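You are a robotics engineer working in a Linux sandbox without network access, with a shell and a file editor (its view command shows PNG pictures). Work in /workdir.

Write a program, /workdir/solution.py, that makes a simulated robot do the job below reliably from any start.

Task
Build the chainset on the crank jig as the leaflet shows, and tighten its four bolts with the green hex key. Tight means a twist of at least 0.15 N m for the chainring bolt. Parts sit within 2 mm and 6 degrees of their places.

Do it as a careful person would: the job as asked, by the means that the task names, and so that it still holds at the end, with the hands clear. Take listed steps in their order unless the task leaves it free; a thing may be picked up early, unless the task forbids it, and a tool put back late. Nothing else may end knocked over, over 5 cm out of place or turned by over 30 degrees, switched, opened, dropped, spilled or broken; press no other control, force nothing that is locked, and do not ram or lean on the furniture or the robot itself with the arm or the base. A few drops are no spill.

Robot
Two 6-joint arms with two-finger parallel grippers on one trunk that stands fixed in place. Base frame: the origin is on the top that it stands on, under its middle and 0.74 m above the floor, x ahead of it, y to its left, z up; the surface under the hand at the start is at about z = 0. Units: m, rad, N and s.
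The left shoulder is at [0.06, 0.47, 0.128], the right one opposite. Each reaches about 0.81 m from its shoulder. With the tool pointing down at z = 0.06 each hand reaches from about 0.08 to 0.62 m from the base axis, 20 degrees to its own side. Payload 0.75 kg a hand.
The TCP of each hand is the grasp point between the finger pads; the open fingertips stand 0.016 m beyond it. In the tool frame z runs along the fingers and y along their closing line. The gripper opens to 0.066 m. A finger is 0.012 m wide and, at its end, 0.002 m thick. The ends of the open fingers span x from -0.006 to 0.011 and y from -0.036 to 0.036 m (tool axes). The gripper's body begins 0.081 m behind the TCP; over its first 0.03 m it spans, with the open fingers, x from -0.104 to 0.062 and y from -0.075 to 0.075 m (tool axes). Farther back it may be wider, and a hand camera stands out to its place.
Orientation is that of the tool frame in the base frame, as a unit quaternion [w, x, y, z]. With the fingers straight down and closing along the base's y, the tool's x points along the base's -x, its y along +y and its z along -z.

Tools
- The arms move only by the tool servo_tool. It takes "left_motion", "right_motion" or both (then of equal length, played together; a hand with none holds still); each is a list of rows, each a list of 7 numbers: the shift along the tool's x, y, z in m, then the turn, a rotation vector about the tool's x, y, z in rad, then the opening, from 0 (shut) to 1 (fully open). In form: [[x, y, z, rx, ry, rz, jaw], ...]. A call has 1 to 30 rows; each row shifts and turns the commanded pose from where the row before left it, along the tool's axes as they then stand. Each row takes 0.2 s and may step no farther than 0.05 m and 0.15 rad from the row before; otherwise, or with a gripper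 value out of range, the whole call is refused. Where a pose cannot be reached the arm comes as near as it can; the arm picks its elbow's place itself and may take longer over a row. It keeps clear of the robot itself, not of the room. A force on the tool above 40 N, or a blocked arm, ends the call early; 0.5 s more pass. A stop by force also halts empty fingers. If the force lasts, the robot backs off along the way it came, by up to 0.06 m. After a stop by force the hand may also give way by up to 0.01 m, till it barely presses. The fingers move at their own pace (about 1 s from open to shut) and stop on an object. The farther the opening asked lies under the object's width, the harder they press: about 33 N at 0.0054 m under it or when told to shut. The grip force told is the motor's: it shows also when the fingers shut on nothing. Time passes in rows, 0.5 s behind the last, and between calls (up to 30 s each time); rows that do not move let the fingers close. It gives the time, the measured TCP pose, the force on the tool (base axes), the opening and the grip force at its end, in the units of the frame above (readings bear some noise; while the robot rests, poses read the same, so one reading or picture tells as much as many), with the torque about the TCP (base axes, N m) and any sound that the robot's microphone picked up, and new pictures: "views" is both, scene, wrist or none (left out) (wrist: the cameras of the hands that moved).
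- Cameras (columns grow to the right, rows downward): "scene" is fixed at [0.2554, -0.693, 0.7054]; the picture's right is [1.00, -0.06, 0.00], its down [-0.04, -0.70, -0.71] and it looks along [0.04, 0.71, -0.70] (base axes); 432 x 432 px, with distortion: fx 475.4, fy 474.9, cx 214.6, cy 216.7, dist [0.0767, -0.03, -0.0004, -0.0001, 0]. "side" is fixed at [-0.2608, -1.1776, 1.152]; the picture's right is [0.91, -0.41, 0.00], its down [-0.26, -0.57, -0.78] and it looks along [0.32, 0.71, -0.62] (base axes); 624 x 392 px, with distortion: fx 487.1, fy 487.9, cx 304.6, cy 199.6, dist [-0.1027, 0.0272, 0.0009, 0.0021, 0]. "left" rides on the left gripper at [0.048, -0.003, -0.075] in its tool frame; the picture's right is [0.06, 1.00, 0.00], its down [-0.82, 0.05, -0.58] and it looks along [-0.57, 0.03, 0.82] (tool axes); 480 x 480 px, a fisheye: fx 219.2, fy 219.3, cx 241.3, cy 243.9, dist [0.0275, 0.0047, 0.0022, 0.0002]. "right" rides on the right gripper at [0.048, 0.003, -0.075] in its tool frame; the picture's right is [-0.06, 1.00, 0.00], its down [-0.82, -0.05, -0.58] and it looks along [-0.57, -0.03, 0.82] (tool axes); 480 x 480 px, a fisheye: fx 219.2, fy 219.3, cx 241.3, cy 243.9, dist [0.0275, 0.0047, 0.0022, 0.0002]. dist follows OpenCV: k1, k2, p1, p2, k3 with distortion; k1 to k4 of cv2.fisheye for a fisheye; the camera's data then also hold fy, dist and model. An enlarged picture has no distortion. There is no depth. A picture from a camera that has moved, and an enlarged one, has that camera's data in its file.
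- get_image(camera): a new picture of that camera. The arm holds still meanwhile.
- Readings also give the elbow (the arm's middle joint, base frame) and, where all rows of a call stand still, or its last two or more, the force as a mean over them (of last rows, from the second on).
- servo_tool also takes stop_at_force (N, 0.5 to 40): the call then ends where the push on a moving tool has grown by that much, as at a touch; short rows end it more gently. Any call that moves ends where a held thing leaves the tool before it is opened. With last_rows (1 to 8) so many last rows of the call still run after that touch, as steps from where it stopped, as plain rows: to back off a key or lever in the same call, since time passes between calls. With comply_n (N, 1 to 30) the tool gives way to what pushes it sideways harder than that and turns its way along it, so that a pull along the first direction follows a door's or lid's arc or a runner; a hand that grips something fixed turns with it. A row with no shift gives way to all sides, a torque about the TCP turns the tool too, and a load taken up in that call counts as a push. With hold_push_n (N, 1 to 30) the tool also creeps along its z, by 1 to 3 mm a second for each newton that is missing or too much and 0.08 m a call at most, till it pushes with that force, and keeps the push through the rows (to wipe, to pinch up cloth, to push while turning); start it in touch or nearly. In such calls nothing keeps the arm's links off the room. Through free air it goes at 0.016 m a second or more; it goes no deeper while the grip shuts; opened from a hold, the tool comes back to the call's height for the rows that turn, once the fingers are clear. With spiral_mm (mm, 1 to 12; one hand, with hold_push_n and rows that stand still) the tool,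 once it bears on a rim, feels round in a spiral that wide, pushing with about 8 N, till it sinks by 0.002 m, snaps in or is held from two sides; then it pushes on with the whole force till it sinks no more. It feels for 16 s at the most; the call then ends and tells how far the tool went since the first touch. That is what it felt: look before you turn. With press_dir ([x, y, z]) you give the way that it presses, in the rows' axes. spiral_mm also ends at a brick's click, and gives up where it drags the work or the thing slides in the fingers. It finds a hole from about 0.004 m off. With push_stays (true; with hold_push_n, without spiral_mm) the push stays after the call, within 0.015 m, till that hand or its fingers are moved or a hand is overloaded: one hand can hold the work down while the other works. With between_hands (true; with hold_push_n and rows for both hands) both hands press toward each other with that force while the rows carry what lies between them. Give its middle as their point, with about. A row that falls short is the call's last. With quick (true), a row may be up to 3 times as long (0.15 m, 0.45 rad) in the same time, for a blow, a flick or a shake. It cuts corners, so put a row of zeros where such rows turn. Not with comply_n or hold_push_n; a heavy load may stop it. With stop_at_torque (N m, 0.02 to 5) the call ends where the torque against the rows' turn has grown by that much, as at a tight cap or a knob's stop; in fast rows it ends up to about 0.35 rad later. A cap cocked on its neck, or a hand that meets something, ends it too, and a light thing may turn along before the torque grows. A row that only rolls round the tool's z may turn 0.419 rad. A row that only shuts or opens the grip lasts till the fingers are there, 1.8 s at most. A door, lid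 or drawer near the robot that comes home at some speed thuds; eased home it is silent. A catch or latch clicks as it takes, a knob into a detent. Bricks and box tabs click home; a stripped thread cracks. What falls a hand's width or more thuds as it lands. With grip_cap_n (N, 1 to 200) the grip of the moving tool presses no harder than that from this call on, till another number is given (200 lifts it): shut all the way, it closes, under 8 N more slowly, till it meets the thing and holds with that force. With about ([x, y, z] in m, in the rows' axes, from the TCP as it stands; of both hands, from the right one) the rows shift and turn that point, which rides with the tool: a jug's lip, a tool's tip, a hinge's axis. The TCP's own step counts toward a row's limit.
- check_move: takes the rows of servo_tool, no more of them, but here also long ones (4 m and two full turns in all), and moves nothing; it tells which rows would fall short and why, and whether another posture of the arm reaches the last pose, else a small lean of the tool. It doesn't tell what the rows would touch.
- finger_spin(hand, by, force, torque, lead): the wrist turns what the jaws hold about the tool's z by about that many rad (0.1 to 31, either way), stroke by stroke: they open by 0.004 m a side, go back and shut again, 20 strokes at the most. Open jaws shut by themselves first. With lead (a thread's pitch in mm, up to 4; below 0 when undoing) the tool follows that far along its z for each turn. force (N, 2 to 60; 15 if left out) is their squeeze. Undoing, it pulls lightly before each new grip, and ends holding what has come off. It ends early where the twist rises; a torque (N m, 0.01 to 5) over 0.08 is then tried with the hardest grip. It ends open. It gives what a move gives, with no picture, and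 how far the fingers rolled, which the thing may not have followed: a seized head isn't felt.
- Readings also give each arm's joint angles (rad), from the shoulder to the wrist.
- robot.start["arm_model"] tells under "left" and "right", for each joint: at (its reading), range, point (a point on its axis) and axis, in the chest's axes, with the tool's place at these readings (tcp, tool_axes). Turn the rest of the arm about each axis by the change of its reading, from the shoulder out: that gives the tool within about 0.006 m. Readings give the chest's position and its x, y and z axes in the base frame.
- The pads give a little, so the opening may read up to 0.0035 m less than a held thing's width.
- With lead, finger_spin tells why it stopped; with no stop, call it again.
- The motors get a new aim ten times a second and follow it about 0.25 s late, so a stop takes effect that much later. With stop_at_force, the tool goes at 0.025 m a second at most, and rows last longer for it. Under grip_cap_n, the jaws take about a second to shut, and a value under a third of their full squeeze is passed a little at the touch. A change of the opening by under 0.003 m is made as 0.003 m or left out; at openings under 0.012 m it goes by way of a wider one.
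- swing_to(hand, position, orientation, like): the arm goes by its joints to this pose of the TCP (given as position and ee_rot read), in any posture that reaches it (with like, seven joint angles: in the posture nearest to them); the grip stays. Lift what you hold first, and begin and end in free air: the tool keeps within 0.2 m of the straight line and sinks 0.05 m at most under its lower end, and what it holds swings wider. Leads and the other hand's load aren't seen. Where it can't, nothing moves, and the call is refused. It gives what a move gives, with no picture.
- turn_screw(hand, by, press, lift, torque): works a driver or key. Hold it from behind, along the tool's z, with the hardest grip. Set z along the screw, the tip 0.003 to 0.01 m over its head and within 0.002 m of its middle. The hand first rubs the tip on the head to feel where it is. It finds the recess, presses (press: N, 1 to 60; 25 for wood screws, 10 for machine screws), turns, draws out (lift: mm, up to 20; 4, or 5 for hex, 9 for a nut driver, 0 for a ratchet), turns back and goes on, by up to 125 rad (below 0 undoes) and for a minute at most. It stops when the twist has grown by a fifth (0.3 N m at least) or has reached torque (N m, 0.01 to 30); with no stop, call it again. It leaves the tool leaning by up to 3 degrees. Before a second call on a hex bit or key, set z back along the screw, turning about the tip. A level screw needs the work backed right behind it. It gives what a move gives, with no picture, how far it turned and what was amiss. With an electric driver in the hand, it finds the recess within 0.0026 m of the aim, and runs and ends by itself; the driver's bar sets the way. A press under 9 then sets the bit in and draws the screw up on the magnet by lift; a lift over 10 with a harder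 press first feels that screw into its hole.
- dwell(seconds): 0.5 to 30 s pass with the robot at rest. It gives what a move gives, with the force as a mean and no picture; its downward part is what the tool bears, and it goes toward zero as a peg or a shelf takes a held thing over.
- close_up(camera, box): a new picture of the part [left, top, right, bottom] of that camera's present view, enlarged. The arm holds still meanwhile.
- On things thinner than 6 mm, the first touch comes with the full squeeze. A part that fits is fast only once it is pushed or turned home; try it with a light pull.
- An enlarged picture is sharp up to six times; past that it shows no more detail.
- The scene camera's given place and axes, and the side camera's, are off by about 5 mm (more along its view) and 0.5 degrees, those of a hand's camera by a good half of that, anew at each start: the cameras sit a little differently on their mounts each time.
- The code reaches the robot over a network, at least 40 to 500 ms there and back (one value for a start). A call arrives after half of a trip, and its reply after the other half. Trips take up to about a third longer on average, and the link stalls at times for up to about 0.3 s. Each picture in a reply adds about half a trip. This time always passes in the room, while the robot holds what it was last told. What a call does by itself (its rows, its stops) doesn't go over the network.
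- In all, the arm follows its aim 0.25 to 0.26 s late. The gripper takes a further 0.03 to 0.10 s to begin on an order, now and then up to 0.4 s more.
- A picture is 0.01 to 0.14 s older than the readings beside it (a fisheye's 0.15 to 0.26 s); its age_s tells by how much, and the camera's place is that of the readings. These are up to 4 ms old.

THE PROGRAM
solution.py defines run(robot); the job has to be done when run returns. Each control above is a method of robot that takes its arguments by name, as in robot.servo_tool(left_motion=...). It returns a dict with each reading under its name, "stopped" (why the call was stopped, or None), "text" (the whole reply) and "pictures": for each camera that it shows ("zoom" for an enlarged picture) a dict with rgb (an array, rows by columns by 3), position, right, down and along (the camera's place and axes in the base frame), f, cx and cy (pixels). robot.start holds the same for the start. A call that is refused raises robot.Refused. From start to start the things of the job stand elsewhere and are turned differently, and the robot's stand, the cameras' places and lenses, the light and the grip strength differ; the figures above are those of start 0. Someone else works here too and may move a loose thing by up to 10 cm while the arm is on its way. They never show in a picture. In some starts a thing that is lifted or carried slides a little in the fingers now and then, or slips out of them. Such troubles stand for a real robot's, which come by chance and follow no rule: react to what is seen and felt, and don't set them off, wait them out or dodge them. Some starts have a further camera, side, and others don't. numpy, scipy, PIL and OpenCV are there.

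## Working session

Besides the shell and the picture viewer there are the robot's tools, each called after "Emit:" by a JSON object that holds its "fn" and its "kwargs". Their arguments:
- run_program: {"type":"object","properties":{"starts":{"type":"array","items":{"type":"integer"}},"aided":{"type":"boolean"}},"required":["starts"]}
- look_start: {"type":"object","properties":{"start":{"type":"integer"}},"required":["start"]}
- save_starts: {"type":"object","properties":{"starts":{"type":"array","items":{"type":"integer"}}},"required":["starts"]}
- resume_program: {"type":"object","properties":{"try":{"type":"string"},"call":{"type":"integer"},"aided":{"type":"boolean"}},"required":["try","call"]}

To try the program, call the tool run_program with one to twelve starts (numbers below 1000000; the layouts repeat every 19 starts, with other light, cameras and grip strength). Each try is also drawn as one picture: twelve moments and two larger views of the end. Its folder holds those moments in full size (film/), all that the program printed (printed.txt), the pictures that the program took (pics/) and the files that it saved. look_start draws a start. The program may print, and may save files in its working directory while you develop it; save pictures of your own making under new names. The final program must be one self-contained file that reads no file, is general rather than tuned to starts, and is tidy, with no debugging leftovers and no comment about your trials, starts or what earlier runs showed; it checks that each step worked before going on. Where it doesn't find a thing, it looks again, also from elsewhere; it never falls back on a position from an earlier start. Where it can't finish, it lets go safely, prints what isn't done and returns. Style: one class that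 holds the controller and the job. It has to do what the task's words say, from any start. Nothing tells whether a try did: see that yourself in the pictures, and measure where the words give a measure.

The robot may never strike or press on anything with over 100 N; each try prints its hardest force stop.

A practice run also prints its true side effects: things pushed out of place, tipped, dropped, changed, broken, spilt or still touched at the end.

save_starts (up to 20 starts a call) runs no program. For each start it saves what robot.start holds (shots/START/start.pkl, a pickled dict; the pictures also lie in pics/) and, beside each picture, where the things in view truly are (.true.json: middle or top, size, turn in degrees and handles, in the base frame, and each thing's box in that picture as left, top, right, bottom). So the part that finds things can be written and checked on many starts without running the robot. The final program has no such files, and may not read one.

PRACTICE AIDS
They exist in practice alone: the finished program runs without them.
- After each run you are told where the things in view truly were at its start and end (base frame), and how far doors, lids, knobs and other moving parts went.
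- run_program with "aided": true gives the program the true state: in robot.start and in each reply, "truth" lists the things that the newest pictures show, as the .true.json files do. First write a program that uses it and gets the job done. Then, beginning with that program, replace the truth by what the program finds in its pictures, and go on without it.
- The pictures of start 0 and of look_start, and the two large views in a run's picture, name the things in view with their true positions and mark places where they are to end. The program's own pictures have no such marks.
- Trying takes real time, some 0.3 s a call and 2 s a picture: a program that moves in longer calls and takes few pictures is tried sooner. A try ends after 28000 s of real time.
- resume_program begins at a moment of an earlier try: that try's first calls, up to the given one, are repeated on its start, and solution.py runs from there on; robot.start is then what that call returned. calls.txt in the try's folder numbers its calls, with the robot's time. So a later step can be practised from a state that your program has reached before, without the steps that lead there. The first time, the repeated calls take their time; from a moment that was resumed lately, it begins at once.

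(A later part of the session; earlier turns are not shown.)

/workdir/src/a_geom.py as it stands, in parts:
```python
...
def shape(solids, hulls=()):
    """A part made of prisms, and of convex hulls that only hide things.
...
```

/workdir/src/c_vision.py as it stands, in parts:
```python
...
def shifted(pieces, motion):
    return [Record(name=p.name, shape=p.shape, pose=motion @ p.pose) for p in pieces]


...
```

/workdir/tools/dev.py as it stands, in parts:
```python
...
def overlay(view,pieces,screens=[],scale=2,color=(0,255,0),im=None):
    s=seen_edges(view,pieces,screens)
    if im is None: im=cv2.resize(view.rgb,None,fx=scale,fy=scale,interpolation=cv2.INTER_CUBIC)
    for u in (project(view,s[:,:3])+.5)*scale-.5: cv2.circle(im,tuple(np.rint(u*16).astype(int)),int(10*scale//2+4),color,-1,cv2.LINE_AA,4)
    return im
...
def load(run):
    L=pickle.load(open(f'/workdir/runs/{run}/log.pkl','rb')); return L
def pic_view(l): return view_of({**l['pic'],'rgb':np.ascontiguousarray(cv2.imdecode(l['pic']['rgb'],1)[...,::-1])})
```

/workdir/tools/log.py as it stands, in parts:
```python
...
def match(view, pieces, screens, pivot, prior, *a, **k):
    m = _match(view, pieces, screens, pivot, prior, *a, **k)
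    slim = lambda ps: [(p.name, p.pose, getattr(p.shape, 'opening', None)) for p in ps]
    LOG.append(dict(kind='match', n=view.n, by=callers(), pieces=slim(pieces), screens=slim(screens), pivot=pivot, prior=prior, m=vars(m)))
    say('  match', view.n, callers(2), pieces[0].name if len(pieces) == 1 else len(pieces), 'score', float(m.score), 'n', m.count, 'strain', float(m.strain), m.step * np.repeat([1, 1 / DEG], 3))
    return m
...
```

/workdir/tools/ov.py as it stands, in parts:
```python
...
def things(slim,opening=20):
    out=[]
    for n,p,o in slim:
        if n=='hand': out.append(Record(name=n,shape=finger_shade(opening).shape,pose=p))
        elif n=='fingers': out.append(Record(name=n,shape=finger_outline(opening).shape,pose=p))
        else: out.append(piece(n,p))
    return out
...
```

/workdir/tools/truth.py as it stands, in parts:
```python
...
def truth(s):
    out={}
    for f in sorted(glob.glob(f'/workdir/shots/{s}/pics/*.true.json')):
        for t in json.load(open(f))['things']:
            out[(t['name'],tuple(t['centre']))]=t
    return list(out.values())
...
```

```bash
cd /workdir && cat src/g_move.py src/h_handle.py src/i_job.py tools/log.py
```

```text
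    # ------------------------------------------------------------ moving

    def ground(self, without=()):
        pillars = [(self.base[:3, 3], 60, 600)]
        pillars += [(self.foot(arm)[:3, 3], *size) for arm in self.arms.values() for size in ((105, 25), (75, 80), (55, 170))]
        return terrain(self.bench(without), pillars)

    def ease(self, arm, tool):
        return leeway(arm.side, self.joints_for(arm, tool))

    def play(self, arm, aims, rest=1):
        """Sends the motors a run of aims (joint angles), a row each."""
        rows, jaw = [], float(arm.jaw / FULL_OPENING)
        for aim in aims:
            step = six_of(inv(arm.command) @ forward(arm.side, np.clip(aim, JOINT_LOW + 0.02, JOINT_HIGH - 0.02)))
            parts = int(max(norm(step[:3]) / 48, norm(step[3:]) / 0.145)) + 1
            for way in [arm.command @ nudge(step * (k + 1) / parts) for k in range(parts)]:
                rows.append((six_of(inv(arm.command) @ way) * np.repeat([0.001, 1], 3)).tolist() + [jaw])
                arm.command = way
        rows += [[0.0] * 6 + [jaw]] * rest
        for first in range(0, len(rows), 30):
            reply = self.note(self.robot.servo_tool(**{arm.side + '_motion': rows[first:first + 30]}))
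            if reply['stopped'] or 'out of reach' in reply['text']:
                arm.command = read_pose(reply, arm.side)
                raise RuntimeError(f'the {arm.side} arm did not finish a move')

    def steer(self, arm, path, rest=1, free=True):
        """Takes the joints through these readings, with their aims leading by their play and droop."""
        aims, start, turned_at, way = [], arm.joints, arm.joints, np.zeros(6)
        for joints in path:
            going = (np.abs(joints - turned_at) > 0.4 * SCATTER) | ((joints - turned_at) * way > 0)
            way, turned_at = np.where(going, np.sign(joints - turned_at), way), np.where(going, joints, turned_at)
            aims.append(joints + PLAY * way + arm.droop)
        self.play(arm, aims, rest)
        if free:
            arm.droop = np.clip(arm.droop + 0.35 * np.abs(way) * np.clip(path[-1] - arm.joints, -0.02, 0.02), -0.04, 0.04)

    def set_jaw(self, arm, opening):
        rest = 2 + int(abs(opening - arm.opening) / 12)
        arm.jaw = min(opening, FULL_OPENING)
        self.play(arm, [], rest)

    def within_reach(self, arm, tool):
        """Joint readings for a pose on the way, drawn toward the shoulder if it lies too far."""
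        inward = unit((self.foot(arm) - tool)[:3, 3] * (1, 1, 0))
        for shift in range(0, 150, 3):
            joints = self.joints_for(arm, frame(inward * shift) @ tool)
            if joints is not None and joints[2] > 0.4 and joints[4] < JOINT_HIGH[4] - 0.03:
                return joints
        raise RuntimeError(f'the {arm.side} arm cannot reach a pose on its way')

    def line(self, arm, start, goal, pace):
        step = six_of(inv(start) @ goal)
        count = int(max(norm(step[:3]), 250 * norm(step[3:])) / pace) + 1
        return [self.within_reach(arm, start @ nudge(step * (k + 1) / count)) for k in range(count)]

    def slide(self, arm, goal, pace=10.0, free=True):
        """Moves the tool in a straight line, by `pace` millimetres a row."""
        self.steer(arm, self.line(arm, self.tool(arm), goal, pace), free=free)

    def travel(self, arm, goal):
        """Takes the tool and its load to a pose in free air, over all that stands between and round the mast."""
        start, end = self.tool(arm), self.within_reach(arm, goal)
        step = six_of(inv(start) @ goal)
        count = int(max(norm(step[:3]) / 24, norm(step[3:]) / 0.09, np.abs(end - arm.joints).max() / 0.09)) + 1
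        shares = np.linspace(0, 1, 3 * count + 1)
        shares = 0.5 * shares + 0.5 * np.sin(shares * np.pi / 2) ** 2
        direct = [self.tool(arm, arm.joints + (end - arm.joints) * share) for share in shares]
        load = apply(arm.grip, SHAPES[kind_of(arm.held)].samples[::4, :3]) if arm.held else np.zeros((0, 3))
        points, heights = np.vstack([HAND_POINTS, finger_points(max(arm.opening, arm.jaw)), load]), self.ground()[10]
        routes = []
        for bulge in (0, 50, 110, 180):
            poses = [at(y=bulge * np.sin(np.pi * share)) @ pose for share, pose in zip(shares, direct)]
            cruise = max(pose[2, 3] + 16 - headroom(heights, apply(pose, points)) for pose in poses)
            routes.append((cruise + 0.3 * bulge, [at(z=max(0, cruise - pose[2, 3])) @ pose for pose in poses[::3]]))
        poses = min(routes, key=lambda route: route[0])[1]
        path = self.line(arm, start, poses[0], 15) + [self.within_reach(arm, pose) for pose in poses[1:]]
        self.steer(arm, path + self.line(arm, poses[-1], self.tool(arm, end), 15))

    def hover(self, arm, point, height, roll=0.0, lean=0.1):
        """Brings the hand's camera to a height, as nearly over a point as the arm allows."""
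        outward = unit((point - self.foot(arm)[:3, 3]) * (1, 1, 0))
        ground, options = self.ground(), []
        for back, forth, swing in itertools.product(range(-120, 400, 30), (0, 60, -60, 140, -140), (0, 0.7, -0.7)):
            pose = hand_pose((0, 0, 0), np.arctan2(outward[1], outward[0]) + roll + swing, lean)
            pose[:3, 3] = np.r_[point[:2], height] - back * outward + forth * EY - (pose @ arm.mount)[:3, 3]
            options.append((np.hypot(back, forth) + 40 * abs(swing), pose))
        for _, pose in sorted(options, key=lambda option: option[0]):
            if self.ease(arm, pose) > 0.08 and crowding(ground, pose, finger_points(FULL_OPENING)) == 0:
                self.park(self.other(arm))
                return self.travel(arm, pose)
        raise RuntimeError(f'the {arm.side} arm finds no place to look from')

    def park(self, arm):
        goal = nudge(self.errors[:6]) @ self.base @ PARKED[arm.side]
        if norm(six_of(inv(self.tool(arm)) @ goal) * np.repeat([1, 150], 3)) > 40:
            self.travel(arm, goal)

    def other(self, arm):
        return self.arms['left' if arm.side == 'right' else 'right']

    def settle(self, arm, goal, point, limits, above=0.0, tries=8):
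        """Trims the joints till a point of the tool is within `limits` (level, height, tilt, yaw) of its goal.

        The joints stick and slip, so as few as possible are moved. With `above` the tool stays so much short
        of the goal along the way that the shoulder alone would take it.
        """
        weights = 1 / np.array(limits)[[0, 0, 1, 2, 2, 3]]
        for tries_left in range(tries, -1, -1):
            tool = self.tool(arm)
            axes = np.array([link[:3, :3] @ axis for link, axis in zip(self.links(arm, arm.joints), JOINT_AXES)])
            levers = apply(tool, point) - np.array(self.links(arm, arm.joints))[:6, :3, 3]
            slopes = np.c_[np.cross(axes, levers), axes].T
            sinking = slopes[:, 1] / slopes[2, 1]
            miss = np.r_[apply(goal, point) - apply(tool, point), six_of(goal @ inv(tool))[3:]] + above * sinking
            scale = np.diag(weights)
            if above:
                scale[:2, 2] = -weights[:2] * sinking[:2]
            miss, slopes = scale @ miss, scale @ slopes
            if max(norm(miss[:2]), abs(miss[2]), norm(miss[3:5]), abs(miss[5])) < 1 or not tries_left:
                return bool(tries_left)
            options = []
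            for used in list(itertools.product((0, 1), repeat=6))[1:]:
                turns = np.linalg.lstsq(slopes * used, miss, rcond=None)[0]
                options.append((np.sum((miss - slopes @ turns) ** 2) + 0.15 * np.sum((slopes * used * SCATTER) ** 2), turns))
            turns = min(options, key=lambda option: option[0])[1]
            self.steer(arm, [arm.joints + turns])

    # ------------------------------------------------------------ taking and placing

    def strain(self, arm, tool, rise):
        """A cost for how hard a pose, and one above it, is to reach."""
        ease = min(self.ease(arm, tool), self.ease(arm, at(z=rise) @ tool) + 0.05)
        return np.inf if ease < 0.07 else 6 * max(0, 0.4 - ease) + 0.05 * abs(self.joints_for(arm, tool)[5])

    def plan(self, name, seats, sides=('left', 'right'), leans=None):
        """The best arm, pinch and seat for taking a part from where it lies to one of the seats, or None."""
        kind, pose, ground = kind_of(name), self.places[name], self.ground([name])
        picks = []
        for point, closing, width, depths, extra in holds(kind, pose):
            for gap in (5, 2.5):
                fingers = finger_points(width + 2 * gap)
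                for flip, lean, depth in itertools.product((1, -1), leans or LEANS[kind], depths):
                    tool = pinch_pose(point, np.arctan2(closing[1], closing[0]) + flip * np.pi / 2, lean * DEG, depth)
                    cost = extra + (5 - gap) / 4 + 0.4 * (depths[0] - depth) + abs(lean - (leans or LEANS[kind])[0]) / 40
                    cost += crowding(ground, tool, fingers)
                    if kind != 'spacer' and (inv(tool) @ pose)[0, 3] < -15:
                        cost += 2
                    picks += [Record(cost=cost + self.strain(self.arms[side], tool, 30), arm=self.arms[side], name=name,
                                     grip=inv(tool) @ pose, width=width, gap=gap) for side in sides if cost < np.inf]
        best, least = None, np.inf
        for pick in sorted(picks, key=lambda p: p.cost)[:400]:
            if pick.cost >= least:
                break
            fingers = finger_points(pick.width + 4)
            for seat, extra in seats:
                tool = seat @ inv(pick.grip)
                cost = pick.cost + extra + self.strain(pick.arm, tool, 25)
                if cost < least:
                    squeeze, drop = min((crowding(ground, at(z=drop) @ tool, fingers) + 0.1 * drop, drop) for drop in DROPS[kind])
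                    if cost + squeeze < least:
                        best, least = Record(**vars(pick), seat=seat, drop=drop), cost + squeeze
        return best

    def outline(self, name, pose):
        return apply(pose, SHAPES[kind_of(name)].samples[::5, :3])

    def check_place(self, arm, name, spread):
        """Looks at a part where it should lie, and notes where it does; false if it is not there."""
        view = self.photo(arm, self.outline(name, self.places[name]), 28)
        self.take_bearings(arm, view, [name])
        pose, score = self.measure(arm, view, name, self.places[name], spread)
        if score > SURE:
            self.places[name] = pose
        return score > SURE

    def take(self, plan):
        """Pinches and lifts a part as planned."""
        arm, name = plan.arm, plan.name
        expected = self.places[name]
        self.park(self.other(arm))
        arm.jaw = max(plan.width + 2 * plan.gap, 30)
        self.travel(arm, at(z=40) @ expected @ inv(plan.grip))
        for above, spread in ((40, (3, 3, 0.5, 0.01, 0.01, 0.06)), (16, (0.7, 0.7, 0.3, 0.01, 0.01, 0.02))):
            if not self.check_place(arm, name, spread):
                raise LookupError(f'the {name} is no longer where it was')
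            arm.jaw = plan.width + 2 * plan.gap
            goal = self.places[name] @ inv(plan.grip)
            self.slide(arm, at(z=16 if above > 16 else 9) @ goal)
        pad = (TIP_MIDDLE, 0, TIP_Z)
        self.settle(arm, goal, pad, (0.9, 3, 0.03, 0.03), above=9, tries=4)
        self.sink(arm, goal)
        self.set_jaw(arm, 0)
        if not plan.width - 5 < arm.opening < plan.width + 2:
            raise LookupError(f'the fingers missed the {name}')
        arm.held, arm.grip = name, inv(self.tool(arm)) @ self.places.pop(name)
        self.slide(arm, at(z=25) @ self.tool(arm), 6)

    def sink(self, arm, goal, within=0.8, tries=3):
        """Lowers the tool to a goal's height by the shoulder alone; gives how far it stays above."""
        for _ in range(tries):
            short = (self.tool(arm) - goal)[2, 3]
            if abs(short) > within:
                rate = (self.tool(arm, arm.joints + 1e-3 * SHOULDER_ONLY) - self.tool(arm))[2, 3] / 1e-3
                count = int(abs(short) / 3) + 2
                self.steer(arm, [arm.joints - SHOULDER_ONLY * short / rate * (k + 1) / count for k in range(count)], free=False)
        return (self.tool(arm) - goal)[2, 3]

    def check_load(self, arm, around):
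        """Looks at the held part and the place below it."""
        load = self.outline(arm.held, self.tool(arm) @ arm.grip)
        view = self.photo(arm, np.vstack([load, around]), 14)
        if not self.measure_grip(arm, view):
            raise LookupError(f'the {arm.held} has left the fingers')
        self.take_bearings(arm, view)

    def fit_on(self, plan, entry):
        """Threads the held part on to what it sits on, which stands out by `entry`, and lets it go there."""
        arm, name, seat = plan.arm, plan.name, plan.seat
        kind = kind_of(name)
        mouth = at(z=entry) @ seat
        self.travel(arm, at(z=14) @ mouth @ inv(arm.grip))
        for _ in range(6):
            self.check_load(arm, self.outline(name, mouth))
            self.slide(arm, at(z=4) @ mouth @ inv(arm.grip), 5)
            self.check_load(arm, self.outline(name, mouth))
            goal = mouth @ inv(arm.grip)
            self.settle(arm, goal, apply(arm.grip, AIMED[kind]), LIMITS[kind], above=3.5)
            short = self.sink(arm, at(z=-5) @ goal, 1.5, 2)
            self.check_load(arm, self.outline(name, mouth))
            say('  sunk', short, six_of(inv(mouth) @ self.tool(arm) @ arm.grip) * np.repeat([1, 1 / DEG], 3))
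            if apply(inv(mouth) @ self.tool(arm) @ arm.grip, BORES[kind])[:, 2].max() < -min(1.5, entry / 2):
                break
            self.slide(arm, at(z=8) @ goal, 5)
        else:
            raise RuntimeError(f'the {name} would not go on')
        self.slide(arm, at(z=plan.drop + 0.5) @ seat @ inv(arm.grip), 3, free=False)
        self.let_go(arm, plan.width + 5)

    def let_go(self, arm, opening):
        self.places[arm.held] = self.tool(arm) @ arm.grip
        arm.held = None
        self.set_jaw(arm, opening)
        self.slide(arm, at(z=22) @ self.tool(arm), 6)

    # ------------------------------------------------------------ the job

    def get_ready(self):
        """Finds the board, and learns how each arm's readings err."""
        fixed = [name for name in ('scene', 'side') if name in self.robot.start['pictures']]
        self.find_board([self.robot.start['pictures'][name] for name in fixed])
        for arm in self.arms.values():
            self.take_bearings(arm, arm.lens)
        for arm in self.arms.values():
            turn = Rotation.from_matrix(PARKED[arm.side][:3, :3]).as_quat()
            self.note(self.robot.swing_to(hand=arm.side, position=(PARKED[arm.side][:3, 3] / 1000).tolist(),
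                                          orientation=np.roll(turn, 1).tolist()))
            arm.command = PARKED[arm.side]
        for side, spots in (('right', ((250, -60), (120, 0), (200, 40))), ('left', ((-200, 0), (-60, 40), (-60, -70)))):
            arm = self.arms[side]
            self.park(self.other(arm))
            arm.jaw, studied = 40, 0
            for spot, roll, lean in zip(spots, (-1.4, 0, 1.4), (0.1, 0.4, 0.2)):
                outward = np.r_[spot, 0] - self.foot(arm)[:3, 3]
                poses = [hand_pose(np.r_[spot, 0] - back * unit(outward * (1, 1, 0)) + 150 * EZ,
                                   np.arctan2(outward[1], outward[0]) + roll, lean) for back in (0, 40, -40, 80, 120, 160, 200)]
                self.travel(arm, max(poses, key=lambda pose: min(self.ease(arm, pose), 0.1)))
                self.take_bearings(arm, self.photo(arm, self.camera(arm)[:3, 3] * (1, 1, 0), 150))
                studied += studied < 2 and self.study_fingers(arm)

    def seats(self, name, post=None):
        """The poses, alike by the part's symmetry, in which it belongs, each with a cost."""
        kind = kind_of(name)
        if kind == 'crank':
            return [(JIG_HUB, 0)]
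        hub = self.places['crank'] @ at(z=STACK[kind])
        if post is None:
            return [(hub @ at(yaw=k * np.pi / 2), 0.3 * bool(k)) for k in range(4)]
        return [(hub @ at(*POSTS[post], 0, yaw * DEG), 0) for yaw in range(0, 360, 10)]

# ---- development logging (not part of the final program)
import pickle, time, traceback, sys
np.set_printoptions(precision=2, suppress=True, linewidth=200)
LOG = []
CALLS = [0]
LINES = []
def say(*a):
    LINES.append(f'[{CALLS[0]}] ' + ' '.join(('%.2f' % x if isinstance(x, float) else str(x)) for x in a))
def callers(n=4):
    f = sys._getframe(2); out = []
    while f and len(out) < n:
        if f.f_code.co_name not in ('<listcomp>', '<genexpr>', 'call', 'wrapped'): out.append(f.f_code.co_name)
        f = f.f_back
    return '<'.join(out)
class Spy:
    def __init__(s, robot): s.robot = robot; s.start = robot.start; s.Refused = robot.Refused; s.last = robot.start
    def __getattr__(s, name):
        def call(**kw):
            r = getattr(s.robot, name)(**kw); CALLS[0] += 1
            e = dict(kind=name, n=CALLS[0], by=callers(6), kw={k: v for k, v in kw.items() if 'motion' not in k}, r={k: v for k, v in r.items() if k != 'pictures'})
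            for k, p in (r.get('pictures') or {}).items():
                p['n'] = CALLS[0]
                e['pic'] = {**p, 'rgb': cv2.imencode('.jpg', np.asarray(p['rgb'])[..., ::-1], [1, 96, cv2.IMWRITE_JPEG_SAMPLING_FACTOR, cv2.IMWRITE_JPEG_SAMPLING_FACTOR_444])[1]}
            if 'left_position' in r: s.last = r
            if r.get('stopped'): say('HALT', name, r['stopped'], e['by'])
            LOG.append(e); return r
        return call
_view_of, _match = view_of, match
def view_of(p):
    v = _view_of(p); v.n = p.get('n', 0); return v
def match(view, pieces, screens, pivot, prior, *a, **k):
    m = _match(view, pieces, screens, pivot, prior, *a, **k)
    slim = lambda ps: [(p.name, p.pose, getattr(p.shape, 'opening', None)) for p in ps]
    LOG.append(dict(kind='match', n=view.n, by=callers(), pieces=slim(pieces), screens=slim(screens), pivot=pivot, prior=prior, m=vars(m)))
    say('  match', view.n, callers(2), pieces[0].name if len(pieces) == 1 else len(pieces), 'score', float(m.score), 'n', m.count, 'strain', float(m.strain), m.step * np.repeat([1, 1 / DEG], 3))
    return m
def traced(name, before=None):
    f = getattr(ChainsetBuilder, name)
    def wrapped(self, *a, **k):
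        n0 = CALLS[0]; out = f(self, *a, **k)
        before(self, out, CALLS[0] - n0, *a, **k); return out
    setattr(ChainsetBuilder, name, wrapped)
D6 = np.repeat([1, 1 / DEG], 3)
traced('settle', lambda s, out, n, arm, goal, point, *a, **k: say('  settle', arm.side, out, n, apply(s.tool(arm), point) - apply(goal, point)))
traced('sink', lambda s, out, n, arm, goal, *a, **k: say('  sink', arm.side, n, (s.tool(arm) - goal)[:3, 3]))
traced('set_jaw', lambda s, out, n, arm, o: say('  jaw', arm.side, o, '->', arm.opening, 'F', s.robot.last[arm.side + '_grip_force']))
traced('plan', lambda s, p, n, name, *a, **k: say('PLAN', name, p and (p.arm.side, 'cost %.2f' % p.cost, 'w', p.width, 'gap', p.gap, 'drop', p.drop, 'lean %.0f' % (np.arcsin((s.places[name] @ inv(p.grip))[2, 0]) / DEG), 'origin', p.grip[:3, 3], 'seat yaw %.0f' % (yaw_of(p.seat) / DEG))))
_steer = ChainsetBuilder.steer
def steer(self, arm, path, rest=1, free=True, **k):
    q0, d0 = arm.joints, arm.droop
    _steer(self, arm, path, rest, free, **k)
    LOG.append(dict(kind='steer', side=arm.side, by=callers(1), q0=q0, goal=path[-1], q=arm.joints, aim=backward(arm.side, arm.command), droop=d0, free=free, held=arm.held, len=len(path)))
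ChainsetBuilder.steer = steer
def checkpoint(c, tag):
    state = {k: v for k, v in vars(c).items() if k != 'robot'}
    for a in c.arms.values(): a.lens.rgb = a.lens.slopes = None
    pickle.dump((CALLS[0], state), open(f'ck_{tag}.pkl', 'wb')); say('CHECKPOINT', tag, CALLS[0], 'clock', c.robot.last['clock'])
def restore(robot, pattern):
    import glob
    for f in sorted(glob.glob(pattern), reverse=True):
        n, state = pickle.load(open(f, 'rb'))
        if all(np.abs(a.joints - read_joints(robot.start, h)).max() < 2.5e-3 for h, a in state['arms'].items()):
            c = ChainsetBuilder.__new__(ChainsetBuilder); vars(c).update(state); c.robot = robot; CALLS[0] = n; say('RESTORED', f); return c
    raise SystemError('no checkpoint')
def dump():
    pickle.dump(LOG, open('log.pkl', 'wb')); open('trace.txt', 'w').write('\n'.join(LINES) + '\n')
def true_bolts(robot):
    sys.path.insert(0, '/workdir/tools'); from truth import truth
    s = min(range(19), key=lambda s: norm(np.array(pickle.load(open(f'/workdir/shots/{s}/start.pkl', 'rb'))['left_position']) - robot.start['left_position']))
    T = truth(s); b = [t for t in T if t['name'] == 'chainset board'][0]; B = inv(at(b['centre'][0] * 1e3, b['centre'][1] * 1e3, 0, b['yaw'] * DEG))
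    return np.array([apply(B, np.array(t['centre']) * 1e3) for t in T if 'bolt' in t['name']])
def run(robot):
    t0 = time.time()
    try: body(Spy(robot))
    except Exception: traceback.print_exc(limit=-3)
    dump(); print('real %.0f' % (time.time() - t0))
```

```bash
cd /workdir && cat tools/dev.py tools/ov.py tools/t10.py tools/t11.py tools/t12.py tools/t13.py tools/truth.py; ls runs; ls runs/010_start0; du -sh runs
```

```text
import sys,pickle,time,os
sys.path.insert(0,'/workdir/tools')
from mont import mont
for f in ('a_geom','b_parts','c_vision','d_arm'):
    if os.path.exists(f'/workdir/src/{f}.py'): exec(compile(open(f'/workdir/src/{f}.py').read(),f,'exec'))
np.set_printoptions(precision=2,suppress=True,linewidth=200)
def overlay(view,pieces,screens=[],scale=2,color=(0,255,0),im=None):
    s=seen_edges(view,pieces,screens)
    if im is None: im=cv2.resize(view.rgb,None,fx=scale,fy=scale,interpolation=cv2.INTER_CUBIC)
    for u in (project(view,s[:,:3])+.5)*scale-.5: cv2.circle(im,tuple(np.rint(u*16).astype(int)),int(10*scale//2+4),color,-1,cv2.LINE_AA,4)
    return im
def read_pose(r,h):
    e=r[h+'_ee_rot']; T=np.eye(4); T[:3,:3]=Rotation.from_quat([*e[1:],e[0]]).as_matrix(); T[:3,3]=np.array(r[h+'_position'])*1000; return T
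def read_joints(r,h):
    q=np.delete(r[h+'_joint angles'],2)*MIRROR[h]; T=read_pose(r,h); F=forward(h,q); J=jacobian(h,q)
    e=np.r_[T[:3,3]-F[:3,3],Rotation.from_matrix(T[:3,:3]@F[:3,:3].T).as_rotvec()]
    w=np.r_[[1/.1]*3,[1/.001]*3]
    return q+np.linalg.lstsq(np.vstack([J*w[:,None],np.eye(6)/.0006]),np.r_[e*w,np.zeros(6)],rcond=None)[0]
def plot(series,size=(480,360),title=''):
    im=np.full((size[1],size[0],3),255,np.uint8); A=np.vstack([np.c_[x,y] for x,y in series]); lo,hi=A.min(0),A.max(0); hi=hi+1e-9
    cols=[(0,0,200),(200,0,0),(0,150,0),(200,120,0),(150,0,150),(0,150,150),(0,0,0)]
    for (x,y),c in zip(series,cols):
        u=(np.c_[x,y]-lo)/(hi-lo)*(np.array(size)-60)+30; u[:,1]=size[1]-u[:,1]; u=u.astype(np.int32)
        cv2.polylines(im,[u],False,c,1,cv2.LINE_AA)
        for p in u: cv2.circle(im,tuple(p),2,c,-1)
    cv2.putText(im,f'{title} x[{lo[0]:.3g},{hi[0]:.3g}] y[{lo[1]:.3g},{hi[1]:.3g}]',(4,16),0,.5,(0,0,0),1,cv2.LINE_AA)
    return im
def grid(im,scale=2,step=40,gain=1):
    im=cv2.resize(np.clip(255*(im/255.)**(1/gain),0,255).astype(np.uint8),None,fx=scale,fy=scale,interpolation=cv2.INTER_CUBIC)
    for x in range(0,im.shape[1]//scale,step):
        for y in range(0,im.shape[0]//scale,step):
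            cv2.drawMarker(im,(int((x+.5)*scale),int((y+.5)*scale)),(0,255,0),cv2.MARKER_CROSS,5,1)
        cv2.putText(im,str(x),(x*scale,12),0,.4,(255,0,0),1,cv2.LINE_AA)
    for y in range(0,im.shape[0]//scale,step): cv2.putText(im,str(y),(0,y*scale+4),0,.4,(255,0,0),1,cv2.LINE_AA)
    return im
def rays(view,px):
    px=np.atleast_2d(np.array(px,float)); f=(px-view.centre)/view.f
    if view.lens=='fisheye':
        b=norm(f); a=b.copy()
        for _ in range(6): a=b/np.polyval([*view.dist[3::-1],1],a**2)
        return np.c_[f/b[:,None]*np.sin(a)[:,None],np.cos(a)]
    return unit(np.c_[f,np.ones(len(f))])
def tri(origins,dirs):
    A=sum(np.eye(3)-np.outer(d,d) for d in dirs); b=sum((np.eye(3)-np.outer(d,d))@o for o,d in zip(origins,dirs)); return np.linalg.solve(A,b)
MOUNT={'left':nudge(np.array([47.8,-2.8,-75.2,-.49,-.4615,1.4595])),'right':nudge(np.array([47.9,3.5,-75.8,-.469,-.4978,1.5745]))}
def scatter(series,size=(420,320),title=''):
    im=np.full((size[1],size[0],3),255,np.uint8); A=np.vstack([np.c_[x,y] for x,y in series]); lo,hi=A.min(0),A.max(0)+1e-9
    cols=[(0,0,200),(200,0,0),(0,150,0),(200,120,0),(150,0,150),(0,150,150),(0,0,0)]
    def P(a):
        u=(a-lo)/(hi-lo)*(np.array(size)-60)+30; u[:,1]=size[1]-u[:,1]; return u.astype(np.int32)
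    o=P(np.zeros((1,2)))[0]; cv2.line(im,(0,int(o[1])),(size[0],int(o[1])),(200,200,200)); cv2.line(im,(int(o[0]),0),(int(o[0]),size[1]),(200,200,200))
    for (x,y),c in zip(series,cols*9):
        for p in P(np.c_[x,y]): cv2.circle(im,tuple(p),2,c,-1)
    cv2.putText(im,f'{title} x[{lo[0]:.3g},{hi[0]:.3g}] y[{lo[1]:.3g},{hi[1]:.3g}]',(4,16),0,.45,(0,0,0),1,cv2.LINE_AA)
    return im
def load(run):
    L=pickle.load(open(f'/workdir/runs/{run}/log.pkl','rb')); return L
def pic_view(l): return view_of({**l['pic'],'rgb':np.ascontiguousarray(cv2.imdecode(l['pic']['rgb'],1)[...,::-1])})
exec(open('/workdir/tools/dev.py').read())
def things(slim,opening=20):
    out=[]
    for n,p,o in slim:
        if n=='hand': out.append(Record(name=n,shape=finger_shade(opening).shape,pose=p))
        elif n=='fingers': out.append(Record(name=n,shape=finger_outline(opening).shape,pose=p))
        else: out.append(piece(n,p))
    return out
def show(L,n,scale=2,raw=False):
    l=[l for l in L if l['kind']=='close_up' and l['n']==n][0]; v=pic_view(l); side=l['kw']['camera']
    op=[x['r'][side+'_opening']*1000 for x in L if 'r' in x and x['n']<=n and side+'_opening' in x['r']][-1]
    im=cv2.resize(v.rgb,None,fx=scale,fy=scale,interpolation=cv2.INTER_CUBIC)
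    if not raw:
      for m,c in zip([m for m in L if m['kind']=='match' and m['n']==n],[(0,255,0),(255,255,0),(0,255,255),(255,0,255)]*9):
        im=overlay(v,shifted(things(m['pieces'],op),m['m']['motion']),things(m['screens'],op),scale,c,im)
    cv2.putText(im,str(n),(5,20),0,.7,(255,255,255),2)
    return im
if __name__=='__main__':
    L=load(sys.argv[1]); ns=sys.argv[2:]; sc=2 if len(ns)<=4 else 1
    ims=[show(L,int(n.rstrip('r')),sc,n.endswith('r')) for n in ns]
    c=2 if len(ns)<=4 else 4
    while len(ims)%c: ims.append(np.zeros_like(ims[0]))
    cv2.imwrite('/workdir/pics/ov.png',np.vstack([np.hstack(ims[i:i+c]) for i in range(0,len(ims),c)])[...,::-1])
# bolt sweep test on wide pictures
exec(open('/workdir/tools/ov.py').read().split("if __name__")[0])
from truth import truth
obs=pickle.load(open('/workdir/pics/obs.pkl','rb'))
def bolts(s):
    T=truth(s); b=[t for t in T if t['name']=='chainset board'][0]; B=inv(at(b['centre'][0]*1e3,b['centre'][1]*1e3,0,b['yaw']*DEG))
    return np.array([apply(B,np.array(t['centre'])*1e3) for t in T if 'bolt' in t['name']])
for o in obs:
    if o['n']>20: continue
    v=pic_view(o['pic']); tb=bolts(int(o['run'][-1])); cam=o['cam']
    scr=[piece(n,p[0]) for n,p in o['parts'].items()]+shifted(things(o['hands'],o['op']),cam)
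    vis=in_picture(v,apply(inv(cam),tb),10)&~hidden_by(shifted(scr,inv(cam)),apply(inv(cam),tb))
    t=time.time(); mid=cam[:3,3]+cam[:3,2]*(18.5-cam[2,3])/cam[2,2]
    R=sweep(v,cam,[piece('bolt',at(z=12)@LYING)],scr,mid,200,.8,np.arange(0,360,15)*DEG,6)
    def d(p):
        q=np.r_[p[:2,3],18.5]; q2=cam[:3,3]+(q-cam[:3,3])*(cam[2,3]-6.5)/(cam[2,3]-18.5); return min(norm(tb-q).min(),norm(tb-q2).min())
    print(o['run'],o['n'],'vis',vis.sum(),'z %.0f'%cam[2,3],' '.join('%.2f%s'%(s,'*' if d(p)<9 else '') for s,p in R),'t %.1f'%(time.time()-t))
exec(open('/workdir/tools/t10.py').read().split("for o in obs")[0])
def specks(view,camera,screens,dbg=None):
    ticks=np.arange(-300,301,1.5)
    grid=np.dstack([*np.meshgrid(ticks,ticks),np.zeros((len(ticks),)*2)])+np.r_[camera[:2,3],BOARD_TOP+1]
    seen=apply(inv(camera),grid)
    colours=lookup(cv2.GaussianBlur(view.rgb,(0,0),1),project(view,seen))
    free=in_picture(view,seen)&(norm(seen)<1.6*camera[2,3])
    free[free]=~hidden_by(shifted(screens,inv(camera)),seen[free])
    free=cv2.erode(free.astype(np.uint8),np.ones((5,5)))
    ch=np.log(colours+12.)-np.log(cv2.medianBlur(colours,27)+12.)
    lum=ch.mean(2)
    odd=np.hypot(norm(ch-lum[...,None])/.06,np.where(lum>0,lum/.15,lum/.6))
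    odd=(odd**2/(1+odd**2)*free).astype(np.float32)
    sc=cv2.GaussianBlur(odd,(0,0),2.5)-cv2.GaussianBlur(odd,(0,0),9)/(cv2.GaussianBlur(free.astype(np.float32),(0,0),9)+.05)
    tops=np.argwhere((sc==cv2.dilate(sc,np.ones((13,13))))&(sc>.15))
    if dbg is not None: dbg+= [colours[60:-60,60:-60],np.dstack([(odd*255).astype(np.uint8)]*3)[60:-60,60:-60]]
    return sorted([(sc[r,c],grid[r,c]) for r,c in tops],key=lambda t:-t[0])
dbg=[]
for o in obs:
    if o['n']>20: continue
    v=pic_view(o['pic']); tb=bolts(int(o['run'][-1])); cam=o['cam']
    scr=[piece(n,p[0]) for n,p in o['parts'].items()]+shifted(things(o['hands'],o['op']),cam)
    vis=in_picture(v,apply(inv(cam),tb),10)&~hidden_by(shifted(scr,inv(cam)),apply(inv(cam),tb))&(norm(tb-cam[:3,3])<1.55*cam[2,3])
    t=time.time(); R=specks(v,cam,scr,dbg)
    def d(q): return norm(np.cross(unit(q-cam[:3,3]),tb-cam[:3,3])).min()
    print(o['run'],o['n'],'vis',vis.sum(),' '.join('%.2f%s'%(s,'*' if d(p)<9 else '') for s,p in R[:8]),'t %.1f'%(time.time()-t))
cv2.imwrite('pics/ov.png',np.vstack([np.hstack(dbg[i:i+6]) for i in range(0,24,6)])[...,::-1])
exec(open('/workdir/tools/dev.py').read())
np.set_printoptions(precision=1)
ims=[]
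for run in sys.argv[1:]:
    L=load(run); S=[l for l in L if l['kind']=='steer' and l['free']]
    for side in ('left','right'):
        T=[l for l in S if l['side']==side]
        q0,q,aim,goal=[np.array([l[k] for l in T]) for k in ('q0','q','aim','goal')]; small=np.array([l['by']=='settle' for l in T])
        e=wrap(aim-q)*1e3; d=(q-q0)*1e3; want=(goal-q0)*1e3; out=''
        row=[]
        for j in range(6):
            p=small&(d[:,j]>.7)&(want[:,j]>0); m=small&(d[:,j]<-.7)&(want[:,j]<0); st=small&(np.abs(d[:,j])<.7)&(want[:,j]!=0); un=small&(want[:,j]==0)
            if p.any() and m.any(): out+=' | %4.1f %5.1f s%.1f %d/%d u%.2f'%((e[p,j].mean()-e[m,j].mean())/2,(e[p,j].mean()+e[m,j].mean())/2,(e[p,j].std()+e[m,j].std())/2,st.sum(),st.sum()+p.sum()+m.sum(),(np.abs(d[un,j])>1).mean())
            else: out+=' | --'
            row.append(scatter([(np.clip(want[small,j],-15,15),np.clip(d[small,j],-15,15))],(320,260),f'j{j}'))
        print(run,side[0],out); ims.append(np.hstack(row))
cv2.imwrite('pics/ov.png',np.vstack(ims[-4:]))
exec(open('/workdir/tools/dev.py').read())
R=[]
for i,run in enumerate(sys.argv[1:]):
    for l in load(run):
        if l['kind']=='steer' and l['by'] in('settle','slide') and l['free'] and l['aim'] is not None:
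            F=chain(l['side'],l['q']); rad=[(f[:3,3]-SHOULDER[l['side']])@np.r_[polar(1,l['q'][0]),0] for f in F]
            R.append(np.r_[i*2+(l['side']=='right'),rad[2],rad[4],rad[6],wrap(l['aim']-l['q'])*1e3,(l['q']-l['q0'])*1e3,(l['goal']-l['q0'])*1e3,l['held']=='crank'])
R=np.array(R); ims=[]
G={1:(R[:,1]*.5+R[:,2]*.35+R[:,3]*.15),2:R[:,2]*.7+R[:,3]*.3-R[:,1],4:R[:,3]-R[:,2]}
for j in (1,2,4):
    e,d,w=R[:,4+j],R[:,10+j],R[:,16+j]; ser=[]
    for s in (1,-1):
        k=(s*d>3)&(s*w>3); A=np.c_[np.ones(k.sum()),R[k,1:4]/100]; x=np.linalg.lstsq(A,e[k],rcond=None)[0]; r=e[k]-A@x
        print(j,s,k.sum(),x,'sd %.1f'%r.std(),'raw %.1f %.1f'%(e[k].mean(),e[k].std()),np.polyfit(G[j][k]/100,e[k],1),[round(r[R[k,0]==a].mean(),1) for a in np.unique(R[k,0])].__repr__().replace('np.float64',''))
        ser.append((G[j][k],e[k]))
    ims.append(scatter(ser,(600,450),f'j{j}'))
cv2.imwrite('pics/ov.png',np.hstack(ims))
import json,glob,numpy as np,pickle
def truth(s):
    out={}
    for f in sorted(glob.glob(f'/workdir/shots/{s}/pics/*.true.json')):
        for t in json.load(open(f))['things']:
            out[(t['name'],tuple(t['centre']))]=t
    return list(out.values())
if __name__=='__main__':
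  for s in range(19):
    T=truth(s)
    b=[t for t in T if t['name']=='chainset board'][0]
    a=np.radians(b['yaw']);R=np.array([[np.cos(a),-np.sin(a)],[np.sin(a),np.cos(a)]])
    st=pickle.load(open(f'/workdir/shots/{s}/start.pkl','rb'))
    print('==',s,b['centre'],b['yaw'],b['size'],list(st['pictures']), st['pictures']['scene']['position'], st['chest position'])
    line=''
    for t in sorted(T,key=lambda t:t['name']):
        if t is b: continue
        l=R.T@(np.array(t['centre'][:2])-b['centre'][:2])
        line+=f"{t['name'].replace('chainring ','')[:9]}({l[0]*1000:.0f},{l[1]*1000:.0f},{t['centre'][2]*1000:.0f};{(t['yaw']-b['yaw']+180)%360-180:.0f},{t['tilt']}) "
    print(line)
002_start1
003_start0
004_start0
005_start0
006_start2
006_start3
007_start0
007_start1
007_start10
007_start11
007_start4
007_start9
008_start0
008_start4
009_start0
009_start1
009_start2
009_start3
010_start0
010_start1
010_start3
010_start5
calls.txt
ck_big.pkl
ck_bolts.pkl
ck_crank.pkl
ck_guard.pkl
ck_small.pkl
ck_spacer0.pkl
ck_spacer1.pkl
ck_spacer2.pkl
ck_spacer3.pkl
film
film.png
log.pkl
pics
printed.txt
solution.py
trace.txt
373M	runs
```

View /workdir/start0/pics/000_scene.png

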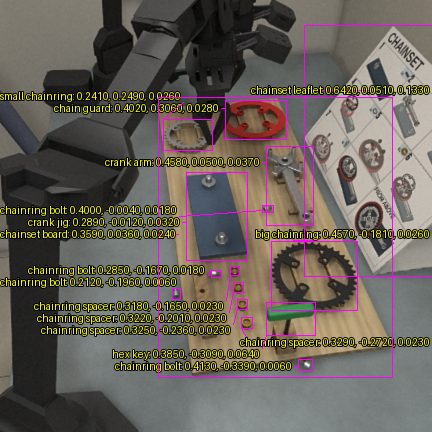

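```bash
cd /workdir && python3 - <<'E'
exec(open('/workdir/tools/ov.py').read().split("if __name__")[0])
ims=[]
for run,ns in (('010_start0',(242,245,248,251)),('010_start3',(257,260,263,266))):
    L=load(run)
    for n in ns:
        l=[l for l in L if l['kind']=='close_up' and l['n']==n][0]; v=pic_view(l)
        h=v.rgb.shape[0]//2
        ims.append(cv2.resize(v.rgb[h-110:h+110,h-110:h+110],None,fx=2,fy=2,interpolation=cv2.INTER_CUBIC))
cv2.imwrite('pics/ov.png',np.vstack([np.hstack(ims[:4]),np.hstack(ims[4:])])[...,::-1])
E
grep -n BOLT runs/010_start0/trace.txt; python3 - <<'E'
import sys; sys.path.insert(0,'/workdir/tools')
from truth import truth
for s in (0,16):
  for t in truth(s):
    if 'bolt' in t['name'] or 'key' in t['name']: print(t)
E
```

```text
217:[242] BOLT 0 0.38
231:[245] BOLT 1 0.36
245:[248] BOLT 2 0.30
259:[251] BOLT 3 0.31
{'name': 'chainring bolt', 'centre': [0.212, -0.196, 0.006], 'size': [0.013, 0.013, 0.018], 'yaw': -174.0, 'tilt': 90, 'foot_top_z': [-0.002, 0.015]}
{'name': 'chainring bolt', 'centre': [0.4, -0.004, 0.018], 'size': [0.013, 0.013, 0.018], 'yaw': 112.0, 'tilt': 90, 'foot_top_z': [0.01, 0.026]}
{'name': 'chainring bolt', 'centre': [0.285, -0.167, 0.018], 'size': [0.013, 0.013, 0.018], 'yaw': 81.0, 'tilt': 90, 'foot_top_z': [0.01, 0.026]}
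{'name': 'chainring bolt', 'centre': [0.413, -0.339, 0.006], 'size': [0.013, 0.013, 0.018], 'yaw': -126.0, 'tilt': 89, 'foot_top_z': [-0.003, 0.016]}
{'name': 'hex key', 'centre': [0.385, -0.309, 0.064], 'size': [0.07, 0.016, 0.103], 'yaw': 6.0, 'tilt': 0, 'foot_top_z': [0.012, 0.115], 'box': [372, 243, 392, 264]}
{'name': 'chainring bolt', 'centre': [0.118, -0.147, 0.006], 'size': [0.013, 0.013, 0.018], 'yaw': 165.0, 'tilt': 71, 'foot_top_z': [-0.005, 0.016], 'box': [206, 224, 214, 229]}
{'name': 'chainring bolt', 'centre': [0.335, 0.034, 0.018], 'size': [0.013, 0.013, 0.018], 'yaw': 95.0, 'tilt': 90, 'foot_top_z': [0.01, 0.026], 'box': [312, 206, 319, 211]}
{'name': 'chainring bolt', 'centre': [0.309, -0.374, 0.009], 'size': [0.013, 0.013, 0.018], 'yaw': 120.0, 'tilt': 180, 'foot_top_z': [0.0, 0.018], 'box': [212, 335, 219, 342]}
{'name': 'chainring bolt', 'centre': [0.224, -0.328, 0.018], 'size': [0.013, 0.013, 0.018], 'yaw': 136.0, 'tilt': 90, 'foot_top_z': [0.01, 0.026], 'box': [193, 297, 201, 304]}
{'name': 'hex key', 'centre': [0.322, -0.336, 0.064], 'size': [0.07, 0.016, 0.103], 'yaw': -2.0, 'tilt': 0, 'foot_top_z': [0.012, 0.115], 'box': [206, 297, 238, 322]}
```

View /workdir/pics/ov.png

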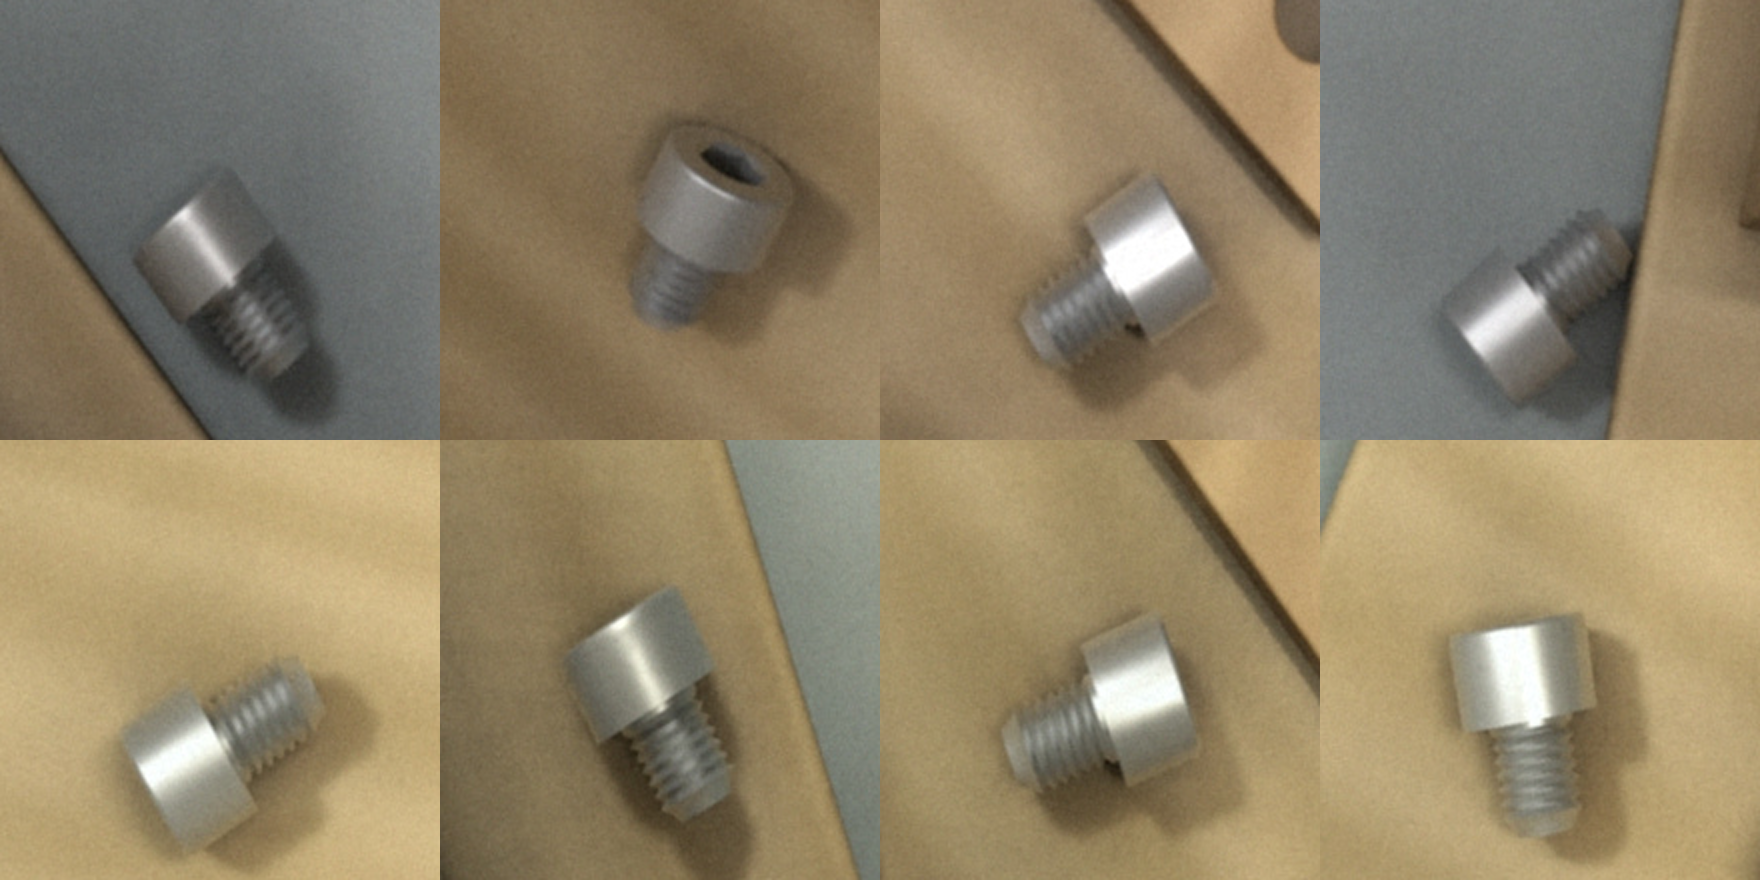

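```bash
cd /workdir && cat > tools/t14.py <<'E'
exec(open('/workdir/tools/ov.py').read().split("if __name__")[0])
ims=[]
for run,ns in (('010_start0',(242,245,248,251)),('010_start3',(257,260,263,266))):
    L=load(run)
    for n in ns:
        l=[l for l in L if l['kind']=='close_up' and l['n']==n][0]; v=pic_view(l)
        M=[m for m in L if m['kind']=='match' and m['n']==n]
        t=time.time()
        R=[(match(v,things(m['pieces']),things(m['screens'],66),m['pivot'],m['prior']),m) for m in M]
        r,m=max(R,key=lambda t:t[0].score)
        print(n,v.faint,v.f,np.array([t[0].score for t in R]),r.count,'t %.1f'%(time.time()-t))
        im=overlay(v,shifted(things(m['pieces']),r.motion),[],2)
        h=v.rgb.shape[0]
        ims.append(im[h-220:h+220,h-220:h+220])
cv2.imwrite('pics/ov.png',np.vstack([np.hstack(ims[:4]),np.hstack(ims[4:])])[...,::-1])
E
python3 tools/t14.py
```

```text
242 0.014745507 [1037.7 1037.7] [0.37 0.16 0.22 0.41 0.23 0.28 0.34 0.14 0.12 0.32 0.27 0.22] 222 t 0.6
245 0.015547712 [1312.9 1312.9] [0.13 0.16 0.12 0.14 0.16 0.11 0.13 0.14 0.11 0.36 0.36 0.11] 209 t 0.6
248 0.014910903 [1027.6 1027.6] [0.22 0.08 0.17 0.16 0.11 0.28 0.28 0.07 0.24 0.29 0.08 0.22] 222 t 0.6
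251 0.014655821 [1030.1 1030.1] [0.1  0.3  0.3  0.06 0.18 0.17 0.18 0.18 0.22 0.04 0.24 0.26] 216 t 0.6
257 0.013024401 [1030.1 1030.1] [0.1  0.31 0.32 0.09 0.19 0.13 0.12 0.17 0.16 0.11 0.13 0.25] 222 t 0.6
260 0.014884389 [1039. 1039.] [0.35 0.26 0.26 0.26 0.16 0.09 0.24 0.13 0.25 0.29 0.29 0.09] 184 t 0.6
263 0.014868387 [1020.1 1020.1] [0.25 0.11 0.21 0.15 0.1  0.23 0.28 0.14 0.33 0.33 0.09 0.24] 222 t 0.7
266 0.013540966 [1023.8 1023.8] [0.09 0.28 0.28 0.11 0.22 0.12 0.1  0.27 0.28 0.19 0.38 0.38] 222 t 0.6
```

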